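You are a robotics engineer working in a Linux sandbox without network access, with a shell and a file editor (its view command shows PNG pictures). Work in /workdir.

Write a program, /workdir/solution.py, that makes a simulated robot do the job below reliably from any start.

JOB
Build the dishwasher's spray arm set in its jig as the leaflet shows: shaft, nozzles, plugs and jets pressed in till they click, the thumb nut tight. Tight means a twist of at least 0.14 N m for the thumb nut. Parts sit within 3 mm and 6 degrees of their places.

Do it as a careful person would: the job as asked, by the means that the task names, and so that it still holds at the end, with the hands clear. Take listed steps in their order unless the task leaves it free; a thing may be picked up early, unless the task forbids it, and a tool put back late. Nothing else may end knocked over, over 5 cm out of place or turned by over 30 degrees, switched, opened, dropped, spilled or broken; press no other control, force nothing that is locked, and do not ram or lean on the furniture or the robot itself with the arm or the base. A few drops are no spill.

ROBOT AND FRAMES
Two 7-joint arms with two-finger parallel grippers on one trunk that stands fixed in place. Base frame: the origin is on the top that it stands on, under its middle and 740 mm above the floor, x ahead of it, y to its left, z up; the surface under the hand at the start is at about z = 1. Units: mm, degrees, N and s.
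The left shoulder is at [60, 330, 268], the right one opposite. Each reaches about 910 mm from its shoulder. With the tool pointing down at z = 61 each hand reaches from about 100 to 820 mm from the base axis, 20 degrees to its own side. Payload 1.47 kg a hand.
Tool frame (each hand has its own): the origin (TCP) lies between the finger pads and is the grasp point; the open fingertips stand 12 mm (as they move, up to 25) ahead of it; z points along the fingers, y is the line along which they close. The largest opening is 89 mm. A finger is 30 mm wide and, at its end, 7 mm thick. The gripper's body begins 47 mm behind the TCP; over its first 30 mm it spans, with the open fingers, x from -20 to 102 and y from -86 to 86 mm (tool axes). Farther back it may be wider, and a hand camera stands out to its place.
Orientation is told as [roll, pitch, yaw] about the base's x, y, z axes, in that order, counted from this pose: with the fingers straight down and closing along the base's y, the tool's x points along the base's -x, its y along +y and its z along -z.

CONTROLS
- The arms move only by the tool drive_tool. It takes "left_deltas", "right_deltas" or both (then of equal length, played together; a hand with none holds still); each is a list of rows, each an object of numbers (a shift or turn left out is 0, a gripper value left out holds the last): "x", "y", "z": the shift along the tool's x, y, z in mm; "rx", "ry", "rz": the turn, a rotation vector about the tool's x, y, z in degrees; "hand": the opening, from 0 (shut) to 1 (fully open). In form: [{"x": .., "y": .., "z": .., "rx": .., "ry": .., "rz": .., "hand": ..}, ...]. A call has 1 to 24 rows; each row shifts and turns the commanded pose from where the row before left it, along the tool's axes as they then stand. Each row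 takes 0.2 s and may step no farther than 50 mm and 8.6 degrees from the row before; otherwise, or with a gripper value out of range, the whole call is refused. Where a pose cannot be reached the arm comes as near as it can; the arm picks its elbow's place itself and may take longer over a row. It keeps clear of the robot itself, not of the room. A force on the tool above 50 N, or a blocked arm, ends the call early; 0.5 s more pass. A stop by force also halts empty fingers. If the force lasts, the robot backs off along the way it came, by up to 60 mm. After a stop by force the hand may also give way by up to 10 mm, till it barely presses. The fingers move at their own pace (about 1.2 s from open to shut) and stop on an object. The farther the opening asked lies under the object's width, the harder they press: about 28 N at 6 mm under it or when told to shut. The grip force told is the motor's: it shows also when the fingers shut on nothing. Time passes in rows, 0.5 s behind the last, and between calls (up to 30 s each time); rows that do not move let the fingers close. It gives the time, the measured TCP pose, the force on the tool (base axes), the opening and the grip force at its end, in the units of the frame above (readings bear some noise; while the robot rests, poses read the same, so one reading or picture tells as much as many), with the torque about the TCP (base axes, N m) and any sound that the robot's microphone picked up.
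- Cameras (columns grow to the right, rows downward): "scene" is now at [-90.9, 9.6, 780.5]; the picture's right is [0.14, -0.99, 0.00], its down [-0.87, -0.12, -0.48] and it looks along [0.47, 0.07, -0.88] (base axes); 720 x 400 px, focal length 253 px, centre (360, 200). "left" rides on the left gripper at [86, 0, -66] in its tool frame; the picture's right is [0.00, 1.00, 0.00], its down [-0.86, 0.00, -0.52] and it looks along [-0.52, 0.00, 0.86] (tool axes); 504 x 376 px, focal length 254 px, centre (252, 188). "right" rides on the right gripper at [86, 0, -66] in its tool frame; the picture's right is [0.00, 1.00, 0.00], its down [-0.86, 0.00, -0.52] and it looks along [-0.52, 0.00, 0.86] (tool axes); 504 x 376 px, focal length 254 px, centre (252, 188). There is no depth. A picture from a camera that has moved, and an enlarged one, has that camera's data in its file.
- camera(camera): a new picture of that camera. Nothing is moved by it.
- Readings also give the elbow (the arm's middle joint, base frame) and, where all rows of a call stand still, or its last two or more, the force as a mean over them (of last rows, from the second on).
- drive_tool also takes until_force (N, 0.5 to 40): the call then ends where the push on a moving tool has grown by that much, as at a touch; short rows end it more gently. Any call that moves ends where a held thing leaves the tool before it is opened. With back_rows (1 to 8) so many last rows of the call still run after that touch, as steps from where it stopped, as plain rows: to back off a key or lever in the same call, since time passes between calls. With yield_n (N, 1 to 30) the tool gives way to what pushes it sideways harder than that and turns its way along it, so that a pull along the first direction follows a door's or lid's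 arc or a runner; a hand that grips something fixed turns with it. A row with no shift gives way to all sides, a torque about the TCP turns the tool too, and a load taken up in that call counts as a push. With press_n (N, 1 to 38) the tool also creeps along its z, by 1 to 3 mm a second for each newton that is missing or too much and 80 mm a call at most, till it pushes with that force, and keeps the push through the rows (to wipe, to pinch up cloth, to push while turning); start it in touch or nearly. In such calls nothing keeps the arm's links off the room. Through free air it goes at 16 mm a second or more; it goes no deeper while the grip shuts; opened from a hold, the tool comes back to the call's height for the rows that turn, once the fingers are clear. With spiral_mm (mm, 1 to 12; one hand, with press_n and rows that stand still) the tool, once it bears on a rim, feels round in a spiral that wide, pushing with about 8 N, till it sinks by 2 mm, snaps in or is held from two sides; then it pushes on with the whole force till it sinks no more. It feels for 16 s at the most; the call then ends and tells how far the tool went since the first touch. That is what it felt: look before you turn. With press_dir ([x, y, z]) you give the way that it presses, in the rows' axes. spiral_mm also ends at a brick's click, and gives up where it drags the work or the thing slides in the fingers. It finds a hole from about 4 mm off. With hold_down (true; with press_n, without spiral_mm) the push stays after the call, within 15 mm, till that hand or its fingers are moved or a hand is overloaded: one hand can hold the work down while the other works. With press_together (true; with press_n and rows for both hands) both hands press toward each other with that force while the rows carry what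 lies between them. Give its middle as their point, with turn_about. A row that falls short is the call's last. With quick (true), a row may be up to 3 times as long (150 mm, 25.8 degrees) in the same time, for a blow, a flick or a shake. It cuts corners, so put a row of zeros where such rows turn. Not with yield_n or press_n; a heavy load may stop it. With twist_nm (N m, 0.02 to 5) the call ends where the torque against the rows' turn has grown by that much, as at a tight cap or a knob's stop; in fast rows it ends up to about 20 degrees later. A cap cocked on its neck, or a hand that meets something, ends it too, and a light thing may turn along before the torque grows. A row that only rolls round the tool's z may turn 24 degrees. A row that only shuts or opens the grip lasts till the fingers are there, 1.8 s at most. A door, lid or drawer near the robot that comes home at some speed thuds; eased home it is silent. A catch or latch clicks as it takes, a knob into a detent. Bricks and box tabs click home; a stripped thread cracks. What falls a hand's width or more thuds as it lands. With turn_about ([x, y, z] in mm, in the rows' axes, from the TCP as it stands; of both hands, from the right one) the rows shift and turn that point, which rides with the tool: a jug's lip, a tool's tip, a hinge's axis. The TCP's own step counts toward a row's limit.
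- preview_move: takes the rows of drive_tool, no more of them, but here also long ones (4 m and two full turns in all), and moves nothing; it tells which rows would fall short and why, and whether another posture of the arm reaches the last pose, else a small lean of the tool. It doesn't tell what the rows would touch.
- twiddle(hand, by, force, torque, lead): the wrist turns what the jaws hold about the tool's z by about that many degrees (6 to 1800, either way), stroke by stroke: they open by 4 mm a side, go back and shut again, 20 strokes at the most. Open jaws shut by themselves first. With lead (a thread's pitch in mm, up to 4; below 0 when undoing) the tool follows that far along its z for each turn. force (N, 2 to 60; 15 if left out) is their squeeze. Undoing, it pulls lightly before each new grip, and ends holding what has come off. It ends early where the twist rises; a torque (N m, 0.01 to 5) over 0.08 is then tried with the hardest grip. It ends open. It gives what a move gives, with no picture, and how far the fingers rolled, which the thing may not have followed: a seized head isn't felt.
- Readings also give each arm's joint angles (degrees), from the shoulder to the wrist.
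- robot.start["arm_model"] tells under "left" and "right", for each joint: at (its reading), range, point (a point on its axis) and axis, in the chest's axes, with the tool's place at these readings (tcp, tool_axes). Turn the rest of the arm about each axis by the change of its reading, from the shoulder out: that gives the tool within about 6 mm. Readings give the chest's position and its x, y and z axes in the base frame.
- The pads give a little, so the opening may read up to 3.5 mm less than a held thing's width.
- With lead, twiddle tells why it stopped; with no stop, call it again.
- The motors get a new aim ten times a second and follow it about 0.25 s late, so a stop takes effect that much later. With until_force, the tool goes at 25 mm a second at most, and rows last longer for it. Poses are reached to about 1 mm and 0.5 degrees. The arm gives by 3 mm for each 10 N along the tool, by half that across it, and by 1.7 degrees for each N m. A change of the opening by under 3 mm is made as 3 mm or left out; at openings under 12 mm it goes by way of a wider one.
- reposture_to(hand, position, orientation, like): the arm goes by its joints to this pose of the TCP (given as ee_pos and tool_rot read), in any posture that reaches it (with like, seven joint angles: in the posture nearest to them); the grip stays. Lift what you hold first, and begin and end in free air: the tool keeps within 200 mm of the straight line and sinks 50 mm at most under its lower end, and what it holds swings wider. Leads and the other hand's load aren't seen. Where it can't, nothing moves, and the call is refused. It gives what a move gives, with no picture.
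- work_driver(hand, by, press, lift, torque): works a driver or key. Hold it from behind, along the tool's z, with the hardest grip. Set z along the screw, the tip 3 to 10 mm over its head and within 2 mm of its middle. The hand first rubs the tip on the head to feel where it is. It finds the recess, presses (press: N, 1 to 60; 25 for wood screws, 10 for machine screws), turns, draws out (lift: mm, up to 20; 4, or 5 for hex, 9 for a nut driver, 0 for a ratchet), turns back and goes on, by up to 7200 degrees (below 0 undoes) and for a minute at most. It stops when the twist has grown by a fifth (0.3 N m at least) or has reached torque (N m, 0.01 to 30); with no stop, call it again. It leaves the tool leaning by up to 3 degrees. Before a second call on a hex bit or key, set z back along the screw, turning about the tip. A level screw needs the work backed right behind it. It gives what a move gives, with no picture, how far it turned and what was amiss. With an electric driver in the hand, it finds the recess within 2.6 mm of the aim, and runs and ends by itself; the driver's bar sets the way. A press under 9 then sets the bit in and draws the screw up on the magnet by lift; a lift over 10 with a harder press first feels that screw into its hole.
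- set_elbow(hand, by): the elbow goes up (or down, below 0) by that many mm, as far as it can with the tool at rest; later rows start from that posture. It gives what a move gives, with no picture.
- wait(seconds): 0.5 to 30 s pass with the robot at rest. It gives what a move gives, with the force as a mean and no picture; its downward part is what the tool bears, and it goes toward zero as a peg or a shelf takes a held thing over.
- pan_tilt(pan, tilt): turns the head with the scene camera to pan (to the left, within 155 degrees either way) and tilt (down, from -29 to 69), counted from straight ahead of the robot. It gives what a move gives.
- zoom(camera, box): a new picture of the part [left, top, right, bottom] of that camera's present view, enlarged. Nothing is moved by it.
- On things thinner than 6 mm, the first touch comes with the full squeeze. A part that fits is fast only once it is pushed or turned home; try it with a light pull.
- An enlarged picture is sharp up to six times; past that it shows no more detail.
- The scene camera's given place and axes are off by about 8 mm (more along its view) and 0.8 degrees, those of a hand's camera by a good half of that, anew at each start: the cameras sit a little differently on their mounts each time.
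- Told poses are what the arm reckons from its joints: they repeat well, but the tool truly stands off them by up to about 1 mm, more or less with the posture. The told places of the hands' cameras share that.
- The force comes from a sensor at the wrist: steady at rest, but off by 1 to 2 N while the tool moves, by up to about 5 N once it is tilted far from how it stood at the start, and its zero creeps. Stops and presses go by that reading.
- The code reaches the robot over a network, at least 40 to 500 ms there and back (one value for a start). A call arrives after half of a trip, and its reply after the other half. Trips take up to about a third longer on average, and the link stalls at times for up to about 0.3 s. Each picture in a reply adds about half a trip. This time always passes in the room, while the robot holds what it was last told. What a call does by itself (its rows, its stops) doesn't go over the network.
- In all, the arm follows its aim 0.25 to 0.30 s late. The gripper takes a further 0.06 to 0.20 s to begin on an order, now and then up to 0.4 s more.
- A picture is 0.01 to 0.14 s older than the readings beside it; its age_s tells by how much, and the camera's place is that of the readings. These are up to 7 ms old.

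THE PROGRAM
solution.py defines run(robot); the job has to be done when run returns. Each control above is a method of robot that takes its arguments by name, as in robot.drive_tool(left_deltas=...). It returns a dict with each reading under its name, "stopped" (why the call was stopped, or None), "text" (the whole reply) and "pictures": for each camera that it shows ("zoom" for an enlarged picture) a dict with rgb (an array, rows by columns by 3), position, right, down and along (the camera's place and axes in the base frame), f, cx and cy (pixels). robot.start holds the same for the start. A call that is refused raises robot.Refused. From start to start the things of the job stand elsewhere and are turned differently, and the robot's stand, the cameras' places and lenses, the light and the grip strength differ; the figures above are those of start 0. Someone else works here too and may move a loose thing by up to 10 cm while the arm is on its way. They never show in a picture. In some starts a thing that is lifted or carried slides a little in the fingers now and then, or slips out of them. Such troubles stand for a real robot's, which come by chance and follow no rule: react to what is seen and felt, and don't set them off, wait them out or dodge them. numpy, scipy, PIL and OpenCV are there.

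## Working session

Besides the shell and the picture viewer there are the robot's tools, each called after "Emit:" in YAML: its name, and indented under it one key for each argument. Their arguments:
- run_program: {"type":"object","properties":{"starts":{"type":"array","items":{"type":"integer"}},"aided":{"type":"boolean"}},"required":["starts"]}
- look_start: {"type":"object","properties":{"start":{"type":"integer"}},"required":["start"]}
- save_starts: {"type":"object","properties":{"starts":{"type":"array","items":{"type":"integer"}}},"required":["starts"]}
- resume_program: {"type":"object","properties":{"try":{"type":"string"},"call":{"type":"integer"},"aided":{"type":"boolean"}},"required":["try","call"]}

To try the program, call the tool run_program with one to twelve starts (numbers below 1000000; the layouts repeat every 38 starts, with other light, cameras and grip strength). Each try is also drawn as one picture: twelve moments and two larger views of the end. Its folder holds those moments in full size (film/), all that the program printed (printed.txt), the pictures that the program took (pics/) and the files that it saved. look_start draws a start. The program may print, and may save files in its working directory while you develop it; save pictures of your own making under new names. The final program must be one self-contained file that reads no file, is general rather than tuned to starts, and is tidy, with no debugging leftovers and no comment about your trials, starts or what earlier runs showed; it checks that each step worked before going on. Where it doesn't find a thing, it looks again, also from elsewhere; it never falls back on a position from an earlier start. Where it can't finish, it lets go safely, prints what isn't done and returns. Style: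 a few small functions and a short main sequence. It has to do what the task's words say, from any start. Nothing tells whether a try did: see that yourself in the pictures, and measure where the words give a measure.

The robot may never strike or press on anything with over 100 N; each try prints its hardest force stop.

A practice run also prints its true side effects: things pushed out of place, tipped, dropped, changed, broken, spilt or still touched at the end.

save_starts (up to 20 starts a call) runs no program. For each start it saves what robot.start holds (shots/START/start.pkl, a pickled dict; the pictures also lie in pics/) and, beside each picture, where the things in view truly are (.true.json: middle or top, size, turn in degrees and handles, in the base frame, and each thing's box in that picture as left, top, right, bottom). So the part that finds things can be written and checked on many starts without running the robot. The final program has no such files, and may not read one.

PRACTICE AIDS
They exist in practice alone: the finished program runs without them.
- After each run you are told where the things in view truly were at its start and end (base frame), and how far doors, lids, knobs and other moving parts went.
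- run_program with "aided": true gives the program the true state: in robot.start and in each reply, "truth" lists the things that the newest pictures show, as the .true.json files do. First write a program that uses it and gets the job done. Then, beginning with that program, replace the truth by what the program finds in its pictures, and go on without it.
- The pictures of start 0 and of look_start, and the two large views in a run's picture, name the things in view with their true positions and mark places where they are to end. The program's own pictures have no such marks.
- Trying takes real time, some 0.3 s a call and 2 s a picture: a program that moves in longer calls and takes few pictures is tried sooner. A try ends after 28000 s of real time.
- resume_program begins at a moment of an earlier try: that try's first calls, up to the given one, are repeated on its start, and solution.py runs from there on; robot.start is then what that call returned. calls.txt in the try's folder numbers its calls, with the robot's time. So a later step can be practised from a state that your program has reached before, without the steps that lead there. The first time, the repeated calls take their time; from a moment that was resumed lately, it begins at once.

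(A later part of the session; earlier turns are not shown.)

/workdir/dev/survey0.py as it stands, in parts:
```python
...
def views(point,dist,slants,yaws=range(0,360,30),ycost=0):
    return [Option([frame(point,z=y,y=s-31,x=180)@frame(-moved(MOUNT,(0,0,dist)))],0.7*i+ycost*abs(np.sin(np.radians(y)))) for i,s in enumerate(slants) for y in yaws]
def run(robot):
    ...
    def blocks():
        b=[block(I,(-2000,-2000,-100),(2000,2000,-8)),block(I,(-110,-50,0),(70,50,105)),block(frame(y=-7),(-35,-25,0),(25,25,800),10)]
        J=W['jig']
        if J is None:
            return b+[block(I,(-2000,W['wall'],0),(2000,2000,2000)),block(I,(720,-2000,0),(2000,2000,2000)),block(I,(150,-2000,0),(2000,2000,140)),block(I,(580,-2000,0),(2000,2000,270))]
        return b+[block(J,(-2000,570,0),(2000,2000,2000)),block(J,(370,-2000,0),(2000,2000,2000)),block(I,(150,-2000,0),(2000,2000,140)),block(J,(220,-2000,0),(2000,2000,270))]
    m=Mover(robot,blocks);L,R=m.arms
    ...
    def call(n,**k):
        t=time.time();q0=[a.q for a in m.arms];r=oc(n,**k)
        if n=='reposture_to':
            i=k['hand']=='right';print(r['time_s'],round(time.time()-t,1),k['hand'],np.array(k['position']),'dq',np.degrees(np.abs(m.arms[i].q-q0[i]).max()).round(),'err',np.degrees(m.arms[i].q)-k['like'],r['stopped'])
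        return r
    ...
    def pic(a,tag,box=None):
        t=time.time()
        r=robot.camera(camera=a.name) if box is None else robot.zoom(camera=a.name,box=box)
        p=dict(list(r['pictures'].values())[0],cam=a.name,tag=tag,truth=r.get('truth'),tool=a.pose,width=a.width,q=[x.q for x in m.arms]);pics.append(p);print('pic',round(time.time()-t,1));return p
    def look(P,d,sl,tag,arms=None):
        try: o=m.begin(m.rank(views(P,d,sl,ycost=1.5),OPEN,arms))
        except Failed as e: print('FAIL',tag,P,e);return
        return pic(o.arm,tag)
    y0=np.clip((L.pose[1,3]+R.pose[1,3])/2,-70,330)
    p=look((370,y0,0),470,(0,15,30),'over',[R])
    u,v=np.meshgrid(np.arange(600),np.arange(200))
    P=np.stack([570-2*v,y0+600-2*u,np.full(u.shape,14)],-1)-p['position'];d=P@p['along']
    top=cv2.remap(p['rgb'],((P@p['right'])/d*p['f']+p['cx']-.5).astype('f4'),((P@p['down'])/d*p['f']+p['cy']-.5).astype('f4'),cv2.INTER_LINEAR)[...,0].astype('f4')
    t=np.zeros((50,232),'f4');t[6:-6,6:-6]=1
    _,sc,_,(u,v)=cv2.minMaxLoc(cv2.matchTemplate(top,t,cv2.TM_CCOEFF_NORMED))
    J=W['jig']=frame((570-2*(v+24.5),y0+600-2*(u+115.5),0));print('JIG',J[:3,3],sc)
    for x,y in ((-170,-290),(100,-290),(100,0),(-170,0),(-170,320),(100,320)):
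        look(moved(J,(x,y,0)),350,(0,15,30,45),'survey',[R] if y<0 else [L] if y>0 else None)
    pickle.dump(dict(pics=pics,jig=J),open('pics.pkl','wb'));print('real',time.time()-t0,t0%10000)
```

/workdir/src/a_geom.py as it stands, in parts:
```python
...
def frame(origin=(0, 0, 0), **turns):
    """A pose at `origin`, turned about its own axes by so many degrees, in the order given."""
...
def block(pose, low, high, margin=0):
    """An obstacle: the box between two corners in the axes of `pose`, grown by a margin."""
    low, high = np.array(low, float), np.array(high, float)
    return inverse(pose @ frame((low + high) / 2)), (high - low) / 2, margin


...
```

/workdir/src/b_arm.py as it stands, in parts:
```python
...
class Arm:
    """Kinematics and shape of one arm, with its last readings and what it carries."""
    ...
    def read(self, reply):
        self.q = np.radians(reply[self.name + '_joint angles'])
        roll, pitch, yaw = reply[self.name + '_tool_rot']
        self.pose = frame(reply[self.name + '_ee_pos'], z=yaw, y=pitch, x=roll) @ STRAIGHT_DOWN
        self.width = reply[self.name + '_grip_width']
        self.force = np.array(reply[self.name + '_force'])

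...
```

View /tmp/m.png

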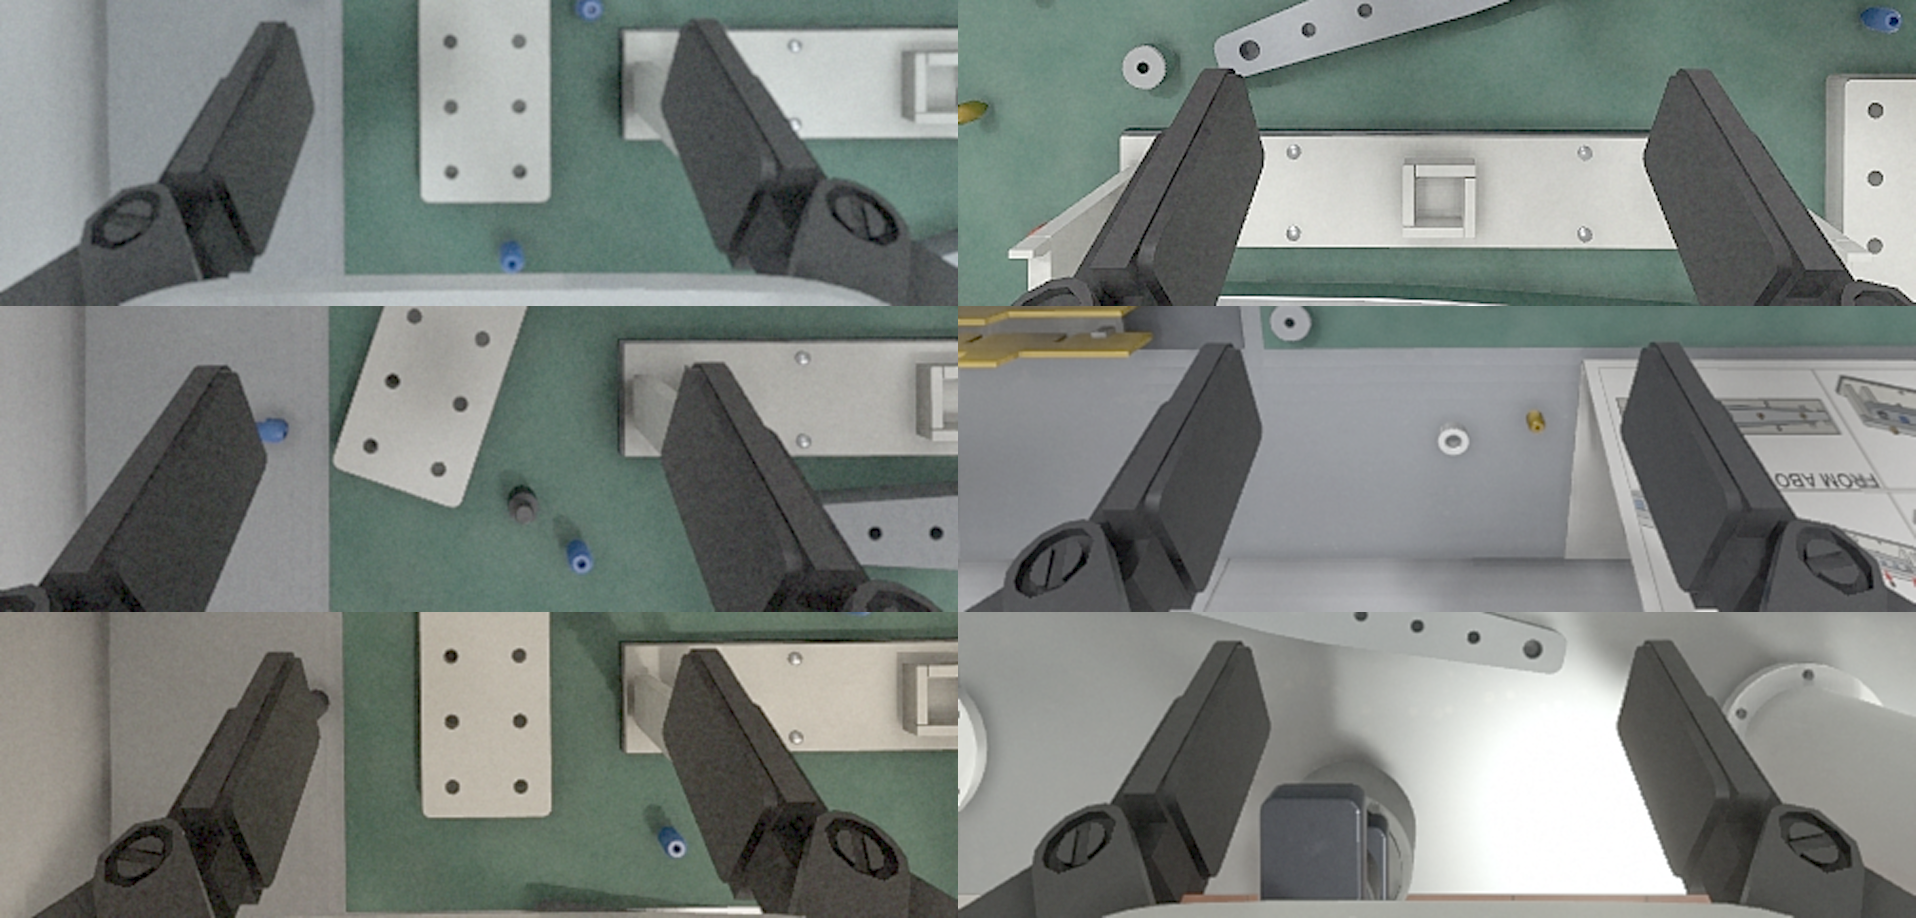

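```bash
cd /workdir && cat > /tmp/t2.py <<'E'
import pickle,time,sys
exec(open('src/a_geom.py').read()+open('src/b_arm.py').read())
sys.path.insert(0,'dev');import ba
np.set_printoptions(suppress=True,precision=2,linewidth=200)
MOUNT=np.array([[0,-.8564,-.5163,86.4],[1,0,0,0],[0,-.5163,.8564,-66.4],[0,0,0,1]])
for s in (1,2,16):
    P=pickle.load(open(f'runs/013_start{s}/pics.pkl','rb'))['pics'];d=pickle.load(open(f'shots/{s}/start.pkl','rb'))
    for h in('left','right'):
        ps=[dict(d['pictures'][h],tool=Arm(h,d).pose)]+[p for p in P if p['cam']==h]
        print(s,h,*[(p['position']-(p['tool']@MOUNT)[:3,3]).round(1) for p in ps])
        if len(ps)<5: continue
        ba.ba(ps)
        ba.ba([dict(p,position=(p['tool']@MOUNT)[:3,3]) for p in ps])
E
python /tmp/t2.py
```

```text
1 left [0.6 0.3 0.6] [0.8 0.7 0.7] [0.6 0.6 0.5] [0.1 0.7 1.2]
1 right [-0.5 -0.2 -0. ] [ 0.3 -0.5 -0. ] [-0.5 -0.1 -0. ] [-0.5 -0.3 -0.5] [-0.3 -0.1 -1. ]
[-1.08 -2.49  4.23  0.18 -0.3  -0.09] 194 [0.17 0.43 1.97]
[-0.27 -2.59  5.22  0.07 -0.26 -0.13] 194 [0.16 0.41 1.73]
2 left [-0.6 -0.8  0.6] [-0.2 -0.7  0.5] [ 0.2 -0.5  0.4] [ 0.5 -0.8  0.8] [-1.4 -0.8  0.8]
[ 4.56  1.14  5.79  0.27 -0.24  0.48] 199 [0.24 0.86 2.86]
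[ 3.87  2.11  8.47  0.52 -0.22  0.63] 200 [0.41 1.16 2.78]
2 right [ 0.1  0.5 -0.1] [-0.1  0.5  0.2] [ 0.4  0.5 -0.1] [ 0.2  0.3 -0.2]
16 left [-0.1 -0.6  0.7] [-0.2 -0.8  1.3] [-0.2 -0.6  0.4]
16 right [0.2 0.3 0. ] [ 0.7  0.3 -0.5] [0.4 0.4 0.1] [ 0.2  0.4 -0. ] [ 0.5 -0.2 -0.2] [ 0.7  0.7 -0.3]
[-1.49  2.19 -6.2   0.16 -0.22  0.34] 398 [0.2  0.57 2.27]
[-1.09  2.6  -6.29  0.21 -0.28  0.24] 399 [0.21 0.63 2.39]
```

```bash
cd /workdir && df -h /workdir | tail -1 && python - <<'E'
s=open('dev/survey0.py').read()
s=s.replace("return b+[block(J,(-2000,570,0),(2000,2000,2000)),block(J,(370,-2000,0),(2000,2000,2000)),block(I,(150,-2000,0),(2000,2000,140)),block(J,(220,-2000,0),(2000,2000,270))]",
"return b+[block(J,(-2000,585,0),(2000,2000,2000)),block(J,(375,-2000,0),(2000,2000,2000)),block(J,(-30,-220,0),(30,220,110)),block(J@frame((170,0,0),y=25),(0,-250,0),(200,250,300)),block(J,(-200,-2000,0),(400,-468,60)),block(J,(-200,-2000,0),(400,-700,130)),block(J,(170,-2000,0),(400,-750,270)),block(I,(-2000,-2000,-100),(2000,2000,35))]+W.get('extra',[])")
s=s.replace("        if n=='reposture_to':\n","        if r['stopped']:\n")
s=s.replace("pics.append(p);print('pic',round(time.time()-t,1));return p","pics.append(dict(p,rgb=cv2.imencode('.png',p['rgb'])[1]));return p")
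s=s.replace("def look(P,d,sl,tag,arms=None):","def look(P,d,sl,tag,arms=None,zoom=None,wide=True):")
s=s.replace("views(P,d,sl,ycost=1.5)","views(P,d,sl,ycost=0 if zoom else 1.5)")
s=s.replace("        return pic(o.arm,tag)\n","""        if zoom: pic(o.arm,tag+('zoom',),[252-252/zoom,188-188/zoom,252+252/zoom,188+188/zoom])
        if wide: return pic(o.arm,tag)
""")
s=s.replace(";print('JIG',J[:3,3],sc)","")
s=s.replace("    pickle.dump(","""    T={}
    def gather():
        for p in pics: T.update({(t['name'],*t['centre']):t for t in p['truth']})
    gather();done=set()
    W['extra']=[block(frame(t['centre']),(-15,-15,-70),(15,15,70)) for t in T.values() if t['name']=='arm shaft']
    while True:
        gather();todo=[k for k in T if k not in done and k[0] in ('arm shaft','wash nozzle','thumb nut','rinse jet','bearing bush','flush plug','spacer sleeve','seal ring')]
        if not todo: break
        k=max(todo,key=lambda k:k[2]);done.add(k);P=np.array([k[1],k[2],10.])
        look(P,230,(48,31,-30),('obl',k),zoom=3.5)
        look(P,165,(31,10,-30),('hov',k),zoom=3,wide=False)
    pickle.dump(""").replace("print('real',time.time()-t0,t0%10000)","print('real',round(time.time()-t0),len(done))")
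open('dev/survey1.py','w').write(s)
E
cat src/a_geom.py src/b_arm.py src/c_motion.py dev/survey1.py > solution.py; python -c "import solution"
```

```text
/dev/vda        252G  1.7G   80G   3% /
```

Emit:
run_program:
  starts: [1,2,3,5,7,8,9,13,15,16,18,33]
  aided: true

```text
start 1: the program ran to its end; ended at 140 s after 126 calls; force stops 0; side effects: none; picture: runs/014_start1/film.png
truly, at the start (base frame, mm): seal ring middle [412.0, -45.0, 6.0], turned -88.0 degrees; bearing bush middle [593.0, -80.0, 5.0], turned 72.0 degrees; bearing bush middle [494.0, -72.0, 7.0], turned -78.0 degrees; spacer sleeve middle [556.0, -227.0, 12.0], turned -26.0 degrees; wash arm middle [215.0, 260.0, 12.0], turned -71.0 degrees; rinse arm middle [455.0, 209.0, 10.0], turned -92.0 degrees; arm shaft middle [106.0, -102.0, 62.0], turned 121.0 degrees; flush plug middle [511.0, 486.0, 13.0], turned 68.0 degrees; flush plug middle [542.0, 591.0, 13.0], turned -157.0 degrees; wash nozzle middle [425.0, 476.0, 13.0], turned -172.0 degrees; wash nozzle middle [441.0, 676.0, 11.0], turned 137.0 degrees; wash nozzle middle [503.0, 427.0, 13.0], turned -2.0 degrees; rinse jet middle [494.0, -200.0, 11.0], turned 77.0 degrees; rinse jet middle [315.0, -94.0, 13.0], turned -39.0 degrees; rinse jet middle [579.0, -166.0, 11.0], turned -23.0 degrees; rinse jet middle [226.0, -55.0, 13.0], turned 68.0 degrees
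truly, at the end (base frame, mm): seal ring middle [412.0, -45.0, 6.0], turned -88.0 degrees; bearing bush middle [593.0, -80.0, 5.0], turned 72.0 degrees; bearing bush middle [494.0, -72.0, 7.0], turned -78.0 degrees; spacer sleeve middle [556.0, -227.0, 12.0], turned -26.0 degrees; wash arm middle [215.0, 260.0, 12.0], turned -71.0 degrees; rinse arm middle [455.0, 209.0, 10.0], turned -92.0 degrees; arm shaft middle [106.0, -102.0, 62.0], turned 121.0 degrees; flush plug middle [511.0, 486.0, 13.0], turned 68.0 degrees; flush plug middle [542.0, 591.0, 13.0], turned -157.0 degrees; wash nozzle middle [205.0, 672.0, 8.0], turned 151.0 degrees; wash nozzle middle [157.0, 555.0, 11.0], turned 74.0 degrees; wash nozzle middle [503.0, 427.0, 13.0], turned -2.0 degrees; wash nozzle middle [249.0, 532.0, 13.0], turned -75.0 degrees; rinse jet middle [494.0, -200.0, 11.0], turned 77.0 degrees; rinse jet middle [315.0, -94.0, 13.0], turned -39.0 degrees; rinse jet middle [579.0, -166.0, 11.0], turned -23.0 degrees
real 184 19

start 2: the program ran to its end; ended at 182 s after 118 calls; force stops 0; side effects: none; picture: runs/014_start2/film.png
truly, at the start (base frame, mm): seal ring middle [218.0, -20.0, 6.0], turned -76.0 degrees; bearing bush middle [622.0, 51.0, 5.0], turned -67.0 degrees; bearing bush middle [462.0, -116.0, 7.0], turned -53.0 degrees; spacer sleeve middle [272.0, 24.0, 14.0], turned 100.0 degrees; wash arm middle [284.0, 303.0, 12.0], turned -90.0 degrees; rinse arm middle [471.0, 343.0, 10.0], turned 92.0 degrees; arm shaft middle [133.0, 209.0, 62.0], turned 111.0 degrees; flush plug middle [297.0, 619.0, 13.0], turned 63.0 degrees; flush plug middle [134.0, 568.0, 11.0], turned -113.0 degrees; wash nozzle middle [134.0, 492.0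, 11.0], turned -142.0 degrees; wash nozzle middle [195.0, 557.0, 11.0], turned 61.0 degrees; wash nozzle middle [225.0, 431.0, 13.0], turned -48.0 degrees; wash nozzle middle [348.0, 794.0, 8.0], turned 173.0 degrees; wash nozzle middle [265.0, 582.0, 13.0], turned 113.0 degrees; wash nozzle middle [534.0, 634.0, 13.0], turned -134.0 degrees; rinse jet middle [191.0, -44.0, 7.0], turned -100.0 degrees
truly, at the end (base frame, mm): seal ring middle [218.0, -20.0, 6.0], turned -76.0 degrees; bearing bush middle [622.0, 51.0, 5.0], turned -67.0 degrees; bearing bush middle [462.0, -116.0, 7.0], turned -53.0 degrees; spacer sleeve middle [272.0, 24.0, 14.0], turned 100.0 degrees; wash arm middle [284.0, 303.0, 12.0], turned -90.0 degrees; rinse arm middle [471.0, 343.0, 10.0], turned 92.0 degrees; arm shaft middle [133.0, 209.0, 62.0], turned 111.0 degrees; flush plug middle [297.0, 619.0, 13.0], turned 63.0 degrees; flush plug middle [69.0, 542.0, 11.0], turned -111.0 degrees; wash nozzle middle [134.0, 492.0, 11.0], turned -142.0 degrees; wash nozzle middle [195.0, 557.0, 11.0], turned 61.0 degrees; rinse jet middle [191.0, -44.0, 7.0], turned -100.0 degrees; rinse jet middle [149.0, 36.0, 11.0], turned -162.0 degrees; thumb nut middle [515.0, -67.0, 11.0], turned -85.0 degrees; jet holder middle [380.0, -62.0, 10.0], turned -90.0 degrees; long divider middle [470.0, -267.0, 30.0], turned -90.0 degrees
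FAIL ('hov', ('rinse jet', 602.0, 115.0, 11.0)) [602. 115.  10.] no arm reaches there
FAIL ('hov', ('bearing bush', 622.0, 51.0, 5.0)) [622.  51.  10.] no arm reaches there
real 192 19

start 3: the program ran to its end; ended at 121 s after 99 calls; force stops 0; side effects: none; picture: runs/014_start3/film.png
truly, at the start (base frame, mm): seal ring middle [204.0, -248.0, 5.0], turned 75.0 degrees; bearing bush middle [278.0, -174.0, 7.0], turned -50.0 degrees; bearing bush middle [239.0, -78.0, 7.0], turned -122.0 degrees; spacer sleeve middle [272.0, -333.0, 14.0], turned -16.0 degrees; wash arm middle [132.0, 8.0, 10.0], turned 99.0 degrees; rinse arm middle [474.0, -69.0, 10.0], turned -89.0 degrees; arm shaft middle [432.0, -334.0, 64.0], turned 102.0 degrees; flush plug middle [224.0, 206.0, 13.0], turned 133.0 degrees; flush plug middle [349.0, 340.0, 13.0], turned 81.0 degrees; wash nozzle middle [433.0, 364.0, 11.0], turned 74.0 degrees; wash nozzle middle [260.0, 10.0, 13.0], turned 179.0 degrees; wash nozzle middle [522.0, -27.0, 13.0], turned 126.0 degrees; wash nozzle middle [478.0, 313.0, 13.0], turned 105.0 degrees; wash nozzle middle [344.0, 381.0, 11.0], turned 52.0 degrees; wash nozzle middle [248.0, 157.0, 10.0], turned -68.0 degrees; rinse jet middle [446.0, -399.0, 13.0], turned 171.0 degrees
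truly, at the end (base frame, mm): seal ring middle [204.0, -248.0, 5.0], turned 75.0 degrees; bearing bush middle [278.0, -174.0, 7.0], turned -50.0 degrees; bearing bush middle [239.0, -78.0, 7.0], turned -122.0 degrees; spacer sleeve middle [272.0, -333.0, 14.0], turned -16.0 degrees; wash arm middle [132.0, 8.0, 10.0], turned 99.0 degrees; rinse arm middle [474.0, -69.0, 10.0], turned -89.0 degrees; arm shaft middle [432.0, -334.0, 64.0], turned 102.0 degrees; flush plug middle [224.0, 206.0, 13.0], turned 133.0 degrees; flush plug middle [349.0, 340.0, 13.0], turned 81.0 degrees; wash nozzle middle [433.0, 364.0, 11.0], turned 74.0 degrees; wash nozzle middle [260.0, 10.0, 13.0], turned 179.0 degrees; wash nozzle middle [522.0, -27.0, 13.0], turned 126.0 degrees; wash nozzle middle [478.0, 313.0, 13.0], turned 105.0 degrees; wash nozzle middle [344.0, 381.0, 11.0], turned 52.0 degrees; wash nozzle middle [248.0, 157.0, 10.0], turned -68.0 degrees; rinse jet middle [446.0, -399.0, 13.0], turned 171.0 degrees
real 152 14

start 5: the program ran to its end; ended at 204 s after 144 calls; force stops 0; side effects: none; picture: runs/014_start5/film.png
truly, at the start (base frame, mm): seal ring middle [549.0, -376.0, 5.0], turned -56.0 degrees; bearing bush middle [456.0, -270.0, 7.0], turned 6.0 degrees; wash arm middle [214.0, 24.0, 12.0], turned 78.0 degrees; rinse arm middle [471.0, 31.0, 10.0], turned -91.0 degrees; arm shaft middle [387.0, -269.0, 64.0], turned -55.0 degrees; flush plug middle [558.0, 436.0, 11.0], turned 108.0 degrees; flush plug middle [316.0, 443.0, 13.0], turned 173.0 degrees; wash nozzle middle [559.0, 323.0, 11.0], turned -99.0 degrees; wash nozzle middle [579.0, 287.0, 11.0], turned -31.0 degrees; wash nozzle middle [390.0, 429.0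, 13.0], turned 7.0 degrees; rinse jet middle [604.0, -245.0, 11.0], turned 9.0 degrees; rinse jet middle [523.0, -423.0, 13.0], turned -151.0 degrees; rinse jet middle [301.0, -245.0, 13.0], turned 115.0 degrees; thumb nut middle [480.0, -223.0, 11.0], turned 72.0 degrees; spray arm jig middle [369.0, 30.0, 55.0], turned -90.0 degrees; leaflet middle [648.0, 41.0, 133.0], turned -92.0 degrees
truly, at the end (base frame, mm): seal ring middle [549.0, -376.0, 5.0], turned -56.0 degrees; bearing bush middle [456.0, -270.0, 7.0], turned 6.0 degrees; wash arm middle [214.0, 24.0, 12.0], turned 78.0 degrees; rinse arm middle [471.0, 31.0, 10.0], turned -91.0 degrees; arm shaft middle [387.0, -269.0, 64.0], turned -55.0 degrees; rinse jet middle [604.0, -245.0, 11.0], turned 9.0 degrees; rinse jet middle [523.0, -423.0, 13.0], turned -151.0 degrees; rinse jet middle [250.0, -231.0, 13.0], turned 165.0 degrees; rinse jet middle [301.0, -245.0, 13.0], turned 115.0 degrees; thumb nut middle [480.0, -223.0, 11.0], turned 72.0 degrees; cross divider middle [530.0, -567.0, 30.0], turned -90.0 degrees; cross divider middle [500.0, -567.0, 30.0], turned -90.0 degrees; long divider middle [470.0, -567.0, 30.0], turned -90.0 degrees; divider holder middle [485.0, -567.0, 11.0], turned -90.0 degrees; jet holder middle [380.0, -362.0, 10.0], turned -90.0 degrees; long divider middle [440.0, -567.0, 30.0], turned -90.0 degrees
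real 224 18

start 7: the program ran to its end; ended at 118 s after 107 calls; force stops 0; side effects: none; picture: runs/014_start7/film.png
truly, at the start (base frame, mm): seal ring middle [197.0, -73.0, 4.0], turned -86.0 degrees; bearing bush middle [338.0, -347.0, 7.0], turned -152.0 degrees; bearing bush middle [522.0, -335.0, 7.0], turned 174.0 degrees; spacer sleeve middle [446.0, -347.0, 14.0], turned -35.0 degrees; wash arm middle [278.0, -101.0, 12.0], turned -93.0 degrees; rinse arm middle [471.0, -80.0, 10.0], turned -93.0 degrees; arm shaft middle [641.0, -369.0, 62.0], turned 103.0 degrees; flush plug middle [403.0, 374.0, 11.0], turned 71.0 degrees; flush plug middle [236.0, 159.0, 13.0], turned -118.0 degrees; wash nozzle middle [469.0, 166.0, 10.0], turned 70.0 degrees; wash nozzle middle [499.0, 188.0, 13.0], turned -61.0 degrees; wash nozzle middle [197.0, 262.0, 11.0], turned -158.0 degrees; wash nozzle middle [155.0, 217.0, 11.0], turned -154.0 degrees; wash nozzle middle [144.0, -50.0, 11.0], turned 139.0 degrees; wash nozzle middle [568.0, 196.0, 11.0], turned -163.0 degrees; rinse jet middle [206.0, -299.0, 11.0], turned -68.0 degrees
truly, at the end (base frame, mm): seal ring middle [197.0, -73.0, 4.0], turned -86.0 degrees; bearing bush middle [338.0, -347.0, 7.0], turned -152.0 degrees; bearing bush middle [522.0, -335.0, 7.0], turned 174.0 degrees; spacer sleeve middle [446.0, -347.0, 14.0], turned -35.0 degrees; wash arm middle [278.0, -101.0, 12.0], turned -93.0 degrees; rinse arm middle [471.0, -80.0, 10.0], turned -93.0 degrees; arm shaft middle [641.0, -369.0, 62.0], turned 103.0 degrees; flush plug middle [403.0, 374.0, 11.0], turned 71.0 degrees; flush plug middle [236.0, 159.0, 13.0], turned -118.0 degrees; wash nozzle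 middle [469.0, 166.0, 10.0], turned 70.0 degrees; wash nozzle middle [499.0, 188.0, 13.0], turned -61.0 degrees; wash nozzle middle [197.0, 262.0, 11.0], turned -158.0 degrees; wash nozzle middle [155.0, 217.0, 11.0], turned -154.0 degrees; wash nozzle middle [144.0, -50.0, 11.0], turned 139.0 degrees; wash nozzle middle [568.0, 196.0, 11.0], turned -163.0 degrees; rinse jet middle [224.0, -482.0, 13.0], turned -147.0 degrees
FAIL ('hov', ('arm shaft', 641.0, -369.0, 62.0)) [ 641. -369.   10.] no arm reaches there
real 155 15

start 8: the program ran to its end; ended at 245 s after 155 calls; force stops 0; side effects: none; picture: runs/014_start8/film.png
truly, at the start (base frame, mm): seal ring middle [455.0, -417.0, 6.0], turned 32.0 degrees; bearing bush middle [635.0, -233.0, 5.0], turned 35.0 degrees; bearing bush middle [449.0, -291.0, 7.0], turned -22.0 degrees; spacer sleeve middle [177.0, -217.0, 12.0], turned -10.0 degrees; wash arm middle [267.0, 49.0, 12.0], turned -87.0 degrees; rinse arm middle [478.0, 56.0, 10.0], turned 81.0 degrees; arm shaft middle [271.0, -226.0, 64.0], turned 108.0 degrees; flush plug middle [475.0, 330.0, 12.0], turned 88.0 degrees; flush plug middle [594.0, 323.0, 11.0], turned -177.0 degrees; wash nozzle middle [196.0, 331.0, 11.0], turned -23.0 degrees; wash nozzle middle [286.0, 431.0, 13.0], turned -174.0 degrees; wash nozzle middle [128.0, 244.0, 11.0], turned -170.0 degrees; wash nozzle middle [599.0, 363.0, 11.0], turned -9.0 degrees; wash nozzle middle [572.0, 446.0, 11.0], turned -65.0 degrees; wash nozzle middle [524.0, 322.0, 13.0], turned -5.0 degrees; rinse jet middle [601.0, -297.0, 11.0], turned 158.0 degrees
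truly, at the end (base frame, mm): seal ring middle [455.0, -417.0, 6.0], turned 32.0 degrees; bearing bush middle [635.0, -233.0, 5.0], turned 35.0 degrees; bearing bush middle [449.0, -291.0, 7.0], turned -22.0 degrees; spacer sleeve middle [177.0, -217.0, 12.0], turned -10.0 degrees; wash arm middle [267.0, 49.0, 12.0], turned -87.0 degrees; rinse arm middle [478.0, 56.0, 10.0], turned 81.0 degrees; arm shaft middle [271.0, -226.0, 64.0], turned 108.0 degrees; flush plug middle [475.0, 330.0, 12.0], turned 88.0 degrees; flush plug middle [594.0, 323.0, 11.0], turned -177.0 degrees; wash nozzle middle [286.0, 431.0, 13.0], turned -174.0 degrees; wash nozzle middle [128.0, 244.0, 11.0], turned -170.0 degrees; rinse jet middle [117.0, -50.0, 11.0], turned -158.0 degrees; rinse jet middle [301.0, -288.0, 13.0], turned 120.0 degrees; rinse jet middle [272.0, -172.0, 13.0], turned 108.0 degrees; thumb nut middle [183.0, -335.0, 9.0], turned -115.0 degrees; jet holder middle [380.0, -362.0, 10.0], turned -90.0 degrees
FAIL ('hov', ('bearing bush', 635.0, -233.0, 5.0)) [ 635. -233.   10.] no arm reaches there
real 266 18

start 9: the program ran to its end; ended at 283 s after 150 calls; force stops 0; side effects: none; picture: runs/014_start9/film.png
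truly, at the start (base frame, mm): seal ring middle [510.0, -346.0, 4.0], turned -170.0 degrees; bearing bush middle [391.0, -310.0, 7.0], turned 113.0 degrees; spacer sleeve middle [315.0, -259.0, 14.0], turned -18.0 degrees; wash arm middle [173.0, -16.0, 12.0], turned -91.0 degrees; rinse arm middle [396.0, 63.0, 10.0], turned -89.0 degrees; arm shaft middle [514.0, -229.0, 62.0], turned 142.0 degrees; flush plug middle [466.0, 349.0, 11.0], turned -133.0 degrees; flush plug middle [324.0, 284.0, 13.0], turned -128.0 degrees; wash nozzle middle [94.0, 217.0, 11.0], turned -156.0 degrees; wash nozzle middle [132.0, 249.0, 13.0], turned 143.0 degrees; wash nozzle middle [348.0, 241.0, 13.0], turned -180.0 degrees; wash nozzle middle [219.0, 446.0, 13.0], turned 87.0 degrees; rinse jet middle [342.0, -107.0, 13.0], turned -155.0 degrees; rinse jet middle [414.0, -182.0, 13.0], turned 23.0 degrees; rinse jet middle [529.0, -292.0, 7.0], turned -7.0 degrees; rinse jet middle [116.0, -71.0, 13.0], turned -77.0 degrees
truly, at the end (base frame, mm): seal ring middle [510.0, -346.0, 4.0], turned -170.0 degrees; bearing bush middle [391.0, -310.0, 7.0], turned 113.0 degrees; spacer sleeve middle [315.0, -259.0, 14.0], turned -18.0 degrees; wash arm middle [173.0, -16.0, 12.0], turned -91.0 degrees; rinse arm middle [396.0, 63.0, 10.0], turned -89.0 degrees; arm shaft middle [514.0, -229.0, 62.0], turned 142.0 degrees; flush plug middle [466.0, 349.0, 11.0], turned -133.0 degrees; flush plug middle [324.0, 284.0, 13.0], turned -128.0 degrees; wash nozzle middle [94.0, 217.0, 11.0], turned -156.0 degrees; wash nozzle middle [132.0, 249.0, 13.0], turned 143.0 degrees; wash nozzle middle [348.0, 241.0, 13.0], turned -180.0 degrees; wash nozzle middle [219.0, 446.0, 13.0],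 turned 87.0 degrees; rinse jet middle [414.0, -182.0, 13.0], turned 23.0 degrees; rinse jet middle [529.0, -292.0, 7.0], turned -7.0 degrees; rinse jet middle [116.0, -71.0, 13.0], turned -77.0 degrees; thumb nut middle [31.0, -182.0, 9.0], turned -128.0 degrees
FAIL ('hov', ('arm shaft', 514.0, -229.0, 62.0)) [ 514. -229.   10.] no arm reaches there
real 282 18

start 13: the program ran to its end; ended at 159 s after 130 calls; force stops 0; side effects: none; picture: runs/014_start13/film.png
truly, at the start (base frame, mm): seal ring middle [120.0, -187.0, 4.0], turned 14.0 degrees; bearing bush middle [416.0, -406.0, 7.0], turned 74.0 degrees; bearing bush middle [275.0, -284.0, 7.0], turned -77.0 degrees; spacer sleeve middle [108.0, -70.0, 12.0], turned 80.0 degrees; wash arm middle [227.0, 50.0, 12.0], turned -88.0 degrees; rinse arm middle [401.0, -4.0, 10.0], turned -88.0 degrees; arm shaft middle [229.0, -231.0, 64.0], turned 178.0 degrees; flush plug middle [201.0, 281.0, 13.0], turned -145.0 degrees; flush plug middle [562.0, 343.0, 11.0], turned -83.0 degrees; wash nozzle middle [474.0, 470.0, 11.0], turned -145.0 degrees; wash nozzle middle [511.0, 345.0, 8.0], turned 89.0 degrees; wash nozzle middle [480.0, 292.0, 13.0], turned 126.0 degrees; wash nozzle middle [442.0, 275.0, 13.0], turned 20.0 degrees; wash nozzle middle [560.0, 427.0, 11.0], turned 135.0 degrees; wash nozzle middle [148.0, 333.0, 11.0], turned -144.0 degrees; rinse jet middle [340.0, -255.0, 13.0], turned -126.0 degrees
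truly, at the end (base frame, mm): seal ring middle [120.0, -187.0, 4.0], turned 14.0 degrees; bearing bush middle [416.0, -406.0, 7.0], turned 74.0 degrees; bearing bush middle [275.0, -284.0, 7.0], turned -77.0 degrees; spacer sleeve middle [108.0, -70.0, 12.0], turned 80.0 degrees; wash arm middle [227.0, 50.0, 12.0], turned -88.0 degrees; rinse arm middle [401.0, -4.0, 10.0], turned -88.0 degrees; arm shaft middle [229.0, -231.0, 64.0], turned 178.0 degrees; flush plug middle [201.0, 281.0, 13.0], turned -145.0 degrees; flush plug middle [562.0, 343.0, 11.0], turned -83.0 degrees; wash nozzle middle [474.0, 470.0, 11.0], turned -145.0 degrees; wash nozzle middle [511.0, 345.0, 8.0], turned 89.0 degrees; rinse jet middle [340.0, -255.0, 13.0], turned -126.0 degrees; rinse jet middle [374.0, -403.0, 7.0], turned -124.0 degrees; rinse jet middle [485.0, -369.0, 13.0], turned -166.0 degrees; thumb nut middle [209.0, -293.0, 11.0], turned -86.0 degrees; jet holder middle [327.0, -352.0, 10.0], turned -90.0 degrees
FAIL ('hov', ('wash nozzle', 148.0, 333.0, 11.0)) [148. 333.  10.] no arm reaches there
FAIL ('hov', ('rinse jet', 564.0, -241.0, 11.0)) [ 564. -241.   10.] no arm reaches there
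real 198 18

start 15: the program ran to its end; ended at 229 s after 143 calls; force stops 0; side effects: none; picture: runs/014_start15/film.png
truly, at the start (base frame, mm): seal ring middle [525.0, -183.0, 6.0], turned -170.0 degrees; bearing bush middle [267.0, -162.0, 7.0], turned 77.0 degrees; spacer sleeve middle [236.0, -85.0, 14.0], turned -167.0 degrees; wash arm middle [221.0, 141.0, 12.0], turned 71.0 degrees; rinse arm middle [466.0, 39.0, 10.0], turned -91.0 degrees; arm shaft middle [473.0, -244.0, 64.0], turned -25.0 degrees; flush plug middle [344.0, 334.0, 13.0], turned 177.0 degrees; flush plug middle [533.0, 526.0, 11.0], turned 85.0 degrees; wash nozzle middle [514.0, 250.0, 13.0], turned 5.0 degrees; wash nozzle middle [529.0, 436.0, 13.0], turned -83.0 degrees; wash nozzle middle [525.0, 284.0, 13.0], turned -13.0 degrees; wash nozzle middle [400.0, 491.0, 10.0], turned 180.0 degrees; wash nozzle middle [457.0, 337.0, 13.0], turned -33.0 degrees; rinse jet middle [422.0, -233.0, 13.0], turned -140.0 degrees; rinse jet middle [585.0, -185.0, 11.0], turned 13.0 degrees; rinse jet middle [591.0, -226.0, 11.0], turned -167.0 degrees
truly, at the end (base frame, mm): seal ring middle [525.0, -183.0, 6.0], turned -170.0 degrees; bearing bush middle [106.0, -261.0, 5.0], turned 100.0 degrees; spacer sleeve middle [236.0, -85.0, 14.0], turned -167.0 degrees; rinse arm middle [466.0, 39.0, 10.0], turned -91.0 degrees; arm shaft middle [473.0, -244.0, 64.0], turned -25.0 degrees; rinse jet middle [422.0, -233.0, 13.0], turned -140.0 degrees; rinse jet middle [585.0, -185.0, 11.0], turned 13.0 degrees; rinse jet middle [591.0, -226.0, 11.0], turned -167.0 degrees; thumb nut middle [369.0, -186.0, 11.0], turned 110.0 degrees; jet holder middle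 [379.0, -312.0, 10.0], turned -90.0 degrees; cover grid middle [312.0, -503.0, 17.0], turned -90.0 degrees; spray arm jig middle [370.0, 80.0, 55.0], turned -90.0 degrees; long divider middle [439.0, -517.0, 30.0], turned -90.0 degrees
FAIL ('hov', ('bearing bush', 106.0, -261.0, 5.0)) [ 106. -261.   10.] no arm reaches there
real 222 18

start 16: the program ran to its end; ended at 180 s after 129 calls; force stops 0; side effects: none; picture: runs/014_start16/film.png
truly, at the start (base frame, mm): seal ring middle [496.0, -332.0, 6.0], turned -34.0 degrees; bearing bush middle [589.0, -418.0, 5.0], turned 26.0 degrees; bearing bush middle [541.0, -431.0, 7.0], turned -4.0 degrees; rinse arm middle [502.0, -66.0, 10.0], turned -90.0 degrees; arm shaft middle [189.0, -475.0, 62.0], turned 111.0 degrees; flush plug middle [582.0, 224.0, 11.0], turned -94.0 degrees; wash nozzle middle [521.0, 195.0, 13.0], turned 176.0 degrees; wash nozzle middle [539.0, 271.0, 13.0], turned -73.0 degrees; wash nozzle middle [437.0, -13.0, 13.0], turned 118.0 degrees; wash nozzle middle [441.0, 173.0, 13.0], turned -166.0 degrees; rinse jet middle [612.0, -480.0, 11.0], turned 27.0 degrees; rinse jet middle [368.0, -330.0, 13.0], turned 175.0 degrees; rinse jet middle [434.0, -362.0, 13.0], turned -111.0 degrees; thumb nut middle [176.0, -384.0, 9.0], turned 171.0 degrees; leaflet middle [641.0, -77.0, 133.0], turned -89.0 degrees; spray arm jig middle [370.0, -70.0, 55.0], turned -90.0 degrees
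truly, at the end (base frame, mm): seal ring middle [496.0, -332.0, 6.0], turned -34.0 degrees; bearing bush middle [589.0, -418.0, 5.0], turned 26.0 degrees; bearing bush middle [541.0, -431.0, 7.0], turned -4.0 degrees; wash arm middle [169.0, 31.0, 11.0], turned 78.0 degrees; rinse arm middle [502.0, -66.0, 10.0], turned -90.0 degrees; arm shaft middle [189.0, -475.0, 62.0], turned 111.0 degrees; flush plug middle [368.0, 373.0, 11.0], turned -34.0 degrees; flush plug middle [582.0, 224.0, 11.0], turned -94.0 degrees; wash nozzle middle [269.0, 119.0, 13.0], turned 48.0 degrees; wash nozzle middle [521.0, 195.0, 13.0], turned 176.0 degrees; wash nozzle middle [539.0, 271.0, 13.0], turned -73.0 degrees; wash nozzle middle [441.0, 173.0, 13.0], turned -166.0 degrees; wash nozzle middle [193.0, 292.0, 11.0], turned 39.0 degrees; rinse jet middle [612.0, -480.0, 11.0], turned 27.0 degrees; rinse jet middle [368.0, -330.0, 13.0], turned 175.0 degrees; rinse jet middle [434.0, -362.0, 13.0], turned -111.0 degrees
real 198 18

start 18: the program ran to its end; ended at 227 s after 132 calls; force stops 0; side effects: none; picture: runs/014_start18/film.png
truly, at the start (base frame, mm): seal ring middle [635.0, -173.0, 4.0], turned -78.0 degrees; bearing bush middle [148.0, -236.0, 5.0], turned 130.0 degrees; bearing bush middle [443.0, -127.0, 7.0], turned -89.0 degrees; spacer sleeve middle [238.0, -163.0, 14.0], turned 136.0 degrees; wash arm middle [266.0, 160.0, 12.0], turned 95.0 degrees; rinse arm middle [468.0, 214.0, 10.0], turned 90.0 degrees; arm shaft middle [591.0, -91.0, 62.0], turned 29.0 degrees; flush plug middle [172.0, 393.0, 11.0], turned 125.0 degrees; wash nozzle middle [613.0, 431.0, 11.0], turned -165.0 degrees; wash nozzle middle [515.0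, 610.0, 11.0], turned -177.0 degrees; wash nozzle middle [518.0, 533.0, 13.0], turned 145.0 degrees; wash nozzle middle [337.0, 601.0, 13.0], turned -142.0 degrees; wash nozzle middle [399.0, 593.0, 13.0], turned 146.0 degrees; rinse jet middle [446.0, -64.0, 13.0], turned 178.0 degrees; rinse jet middle [324.0, -103.0, 13.0], turned -35.0 degrees; thumb nut middle [527.0, -87.0, 11.0], turned -72.0 degrees
truly, at the end (base frame, mm): seal ring middle [635.0, -173.0, 4.0], turned -78.0 degrees; bearing bush middle [148.0, -236.0, 5.0], turned 130.0 degrees; bearing bush middle [443.0, -127.0, 7.0], turned -89.0 degrees; spacer sleeve middle [238.0, -163.0, 14.0], turned 136.0 degrees; wash arm middle [266.0, 160.0, 12.0], turned 95.0 degrees; rinse arm middle [468.0, 214.0, 10.0], turned 90.0 degrees; arm shaft middle [591.0, -91.0, 62.0], turned 29.0 degrees; flush plug middle [172.0, 393.0, 11.0], turned 125.0 degrees; wash nozzle middle [128.0, 135.0, 8.0], turned -6.0 degrees; rinse jet middle [170.0, -115.0, 11.0], turned -92.0 degrees; rinse jet middle [255.0, -91.0, 13.0], turned 109.0 degrees; thumb nut middle [527.0, -87.0, 11.0], turned -72.0 degrees; jet holder middle [379.0, -212.0, 10.0], turned -90.0 degrees; cover grid middle [312.0, -403.0, 17.0], turned -90.0 degrees; long divider middle [439.0, -417.0, 30.0], turned -90.0 degrees; long divider middle [469.0, -417.0, 30.0], turned -90.0 degrees
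FAIL ('hov', ('wash nozzle', 613.0, 431.0, 11.0)) [613. 431.  10.] no arm reaches there
real 231 19

start 33: the program ran to its end; ended at 161 s after 130 calls; force stops 0; side effects: none; picture: runs/014_start33/film.png
truly, at the start (base frame, mm): seal ring middle [245.0, 106.0, 6.0], turned 98.0 degrees; bearing bush middle [81.0, 70.0, 5.0], turned 128.0 degrees; bearing bush middle [536.0, 61.0, 7.0], turned -99.0 degrees; spacer sleeve middle [516.0, -116.0, 14.0], turned -15.0 degrees; wash arm middle [171.0, 443.0, 10.0], turned 97.0 degrees; rinse arm middle [449.0, 302.0, 10.0], turned -90.0 degrees; arm shaft middle [296.0, 301.0, 64.0], turned -85.0 degrees; flush plug middle [182.0, 662.0, 11.0], turned -180.0 degrees; flush plug middle [134.0, 680.0, 11.0], turned -75.0 degrees; wash nozzle middle [583.0, 613.0, 11.0], turned 3.0 degrees; wash nozzle middle [356.0, 733.0, 13.0], turned 8.0 degrees; wash nozzle middle [253.0, 612.0, 13.0], turned -55.0 degrees; wash nozzle middle [265.0, 384.0, 13.0], turned -87.0 degrees; wash nozzle middle [538.0, 662.0, 13.0], turned 121.0 degrees; rinse jet middle [575.0, 37.0, 11.0], turned -70.0 degrees; rinse jet middle [522.0, 13.0, 13.0], turned -158.0 degrees
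truly, at the end (base frame, mm): seal ring middle [245.0, 106.0, 6.0], turned 98.0 degrees; bearing bush middle [81.0, 70.0, 5.0], turned 128.0 degrees; bearing bush middle [536.0, 61.0, 7.0], turned -99.0 degrees; spacer sleeve middle [516.0, -116.0, 14.0], turned -15.0 degrees; wash arm middle [171.0, 443.0, 10.0], turned 97.0 degrees; rinse arm middle [449.0, 302.0, 10.0], turned -90.0 degrees; arm shaft middle [296.0, 301.0, 64.0], turned -85.0 degrees; flush plug middle [182.0, 662.0, 11.0], turned -180.0 degrees; wash nozzle middle [265.0, 384.0, 13.0], turned -87.0 degrees; rinse jet middle [575.0, 37.0, 11.0], turned -70.0 degrees; rinse jet middle [522.0, 13.0, 13.0], turned -158.0 degrees; rinse jet middle [223.0, 41.0, 13.0], turned 12.0 degrees; rinse jet middle [291.0, 135.0, 13.0], turned 169.0 degrees; thumb nut middle [145.0, 16.0, 9.0], turned 160.0 degrees; cross divider middle [530.0, -267.0, 30.0], turned -90.0 degrees; cross divider middle [500.0, -267.0, 30.0], turned -90.0 degrees
real 191 18
```

```bash
cd /workdir && cat > dev/data.py <<'E'
import pickle,glob,cv2,numpy as np,functools
STARTS=[1,2,3,5,7,8,9,13,15,16,18,33]
@functools.cache
def load(s,run='014'):
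    d=pickle.load(open(f'/workdir/runs/{run}_start{s}/pics.pkl','rb'));T={}
    for p in d['pics']:
        p['rgb']=cv2.imdecode(p['rgb'],1)
        T.update({(t['name'],*t['centre']):t for t in p['truth'] or []})
    d['T']=T;return d
def sheet(ims,cols,out='/tmp/m.png',size=None,gamma=1):
    ims=[cv2.resize(i,size,interpolation=cv2.INTER_AREA) if size else i for i in ims]
    while len(ims)%cols: ims.append(ims[0]*0)
    M=np.vstack([np.hstack(ims[i:i+cols]) for i in range(0,len(ims),cols)])
    cv2.imwrite(out,(255*(M/255)**gamma).astype('u1')[...,::-1])
def label(im,t,y=10):
    im=np.ascontiguousarray(im);cv2.putText(im,str(t),(2,y),0,.38,(255,255,0),1);return im
E
cat > /tmp/t3.py <<'E'
import sys;sys.path.insert(0,'dev')
from data import *
ims=[]
for name,n in (('wash nozzle',12),('rinse jet',12),('flush plug',18),('spacer sleeve',6),('thumb nut',12),('bearing bush',9),('seal ring',3)):
    L=[]
    for s in STARTS:
        d=load(s)
        for p in d['pics']:
            if p['tag'][0]=='obl' and len(p['tag'])==3 and p['tag'][1][0]==name:
                t=d['T'][p['tag'][1]];L.append((-t['tilt']*(t['tilt']>20),t['centre'][0]-d['jig'][0,3],label(cv2.resize(p['rgb'][108:268,172:332],(160,160)),f"{s} t{t['tilt']}")))
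    L.sort(key=lambda x:x[:2]);print(name,[x[0] for x in L if x[0]],len(L))
    ims+=[x[2] for x in L[:n]]
sheet(ims,12,gamma=.8)
E
python /tmp/t3.py
```

```text
wash nozzle [-180, -129, -90, -90, -90, -90, -90, -90, -90] 73
rinse jet [-90, -90, -90, -90] 44
flush plug [-180, -180, -180, -90] 25
spacer sleeve [] 12
thumb nut [] 10
bearing bush [] 24
seal ring [] 12
```

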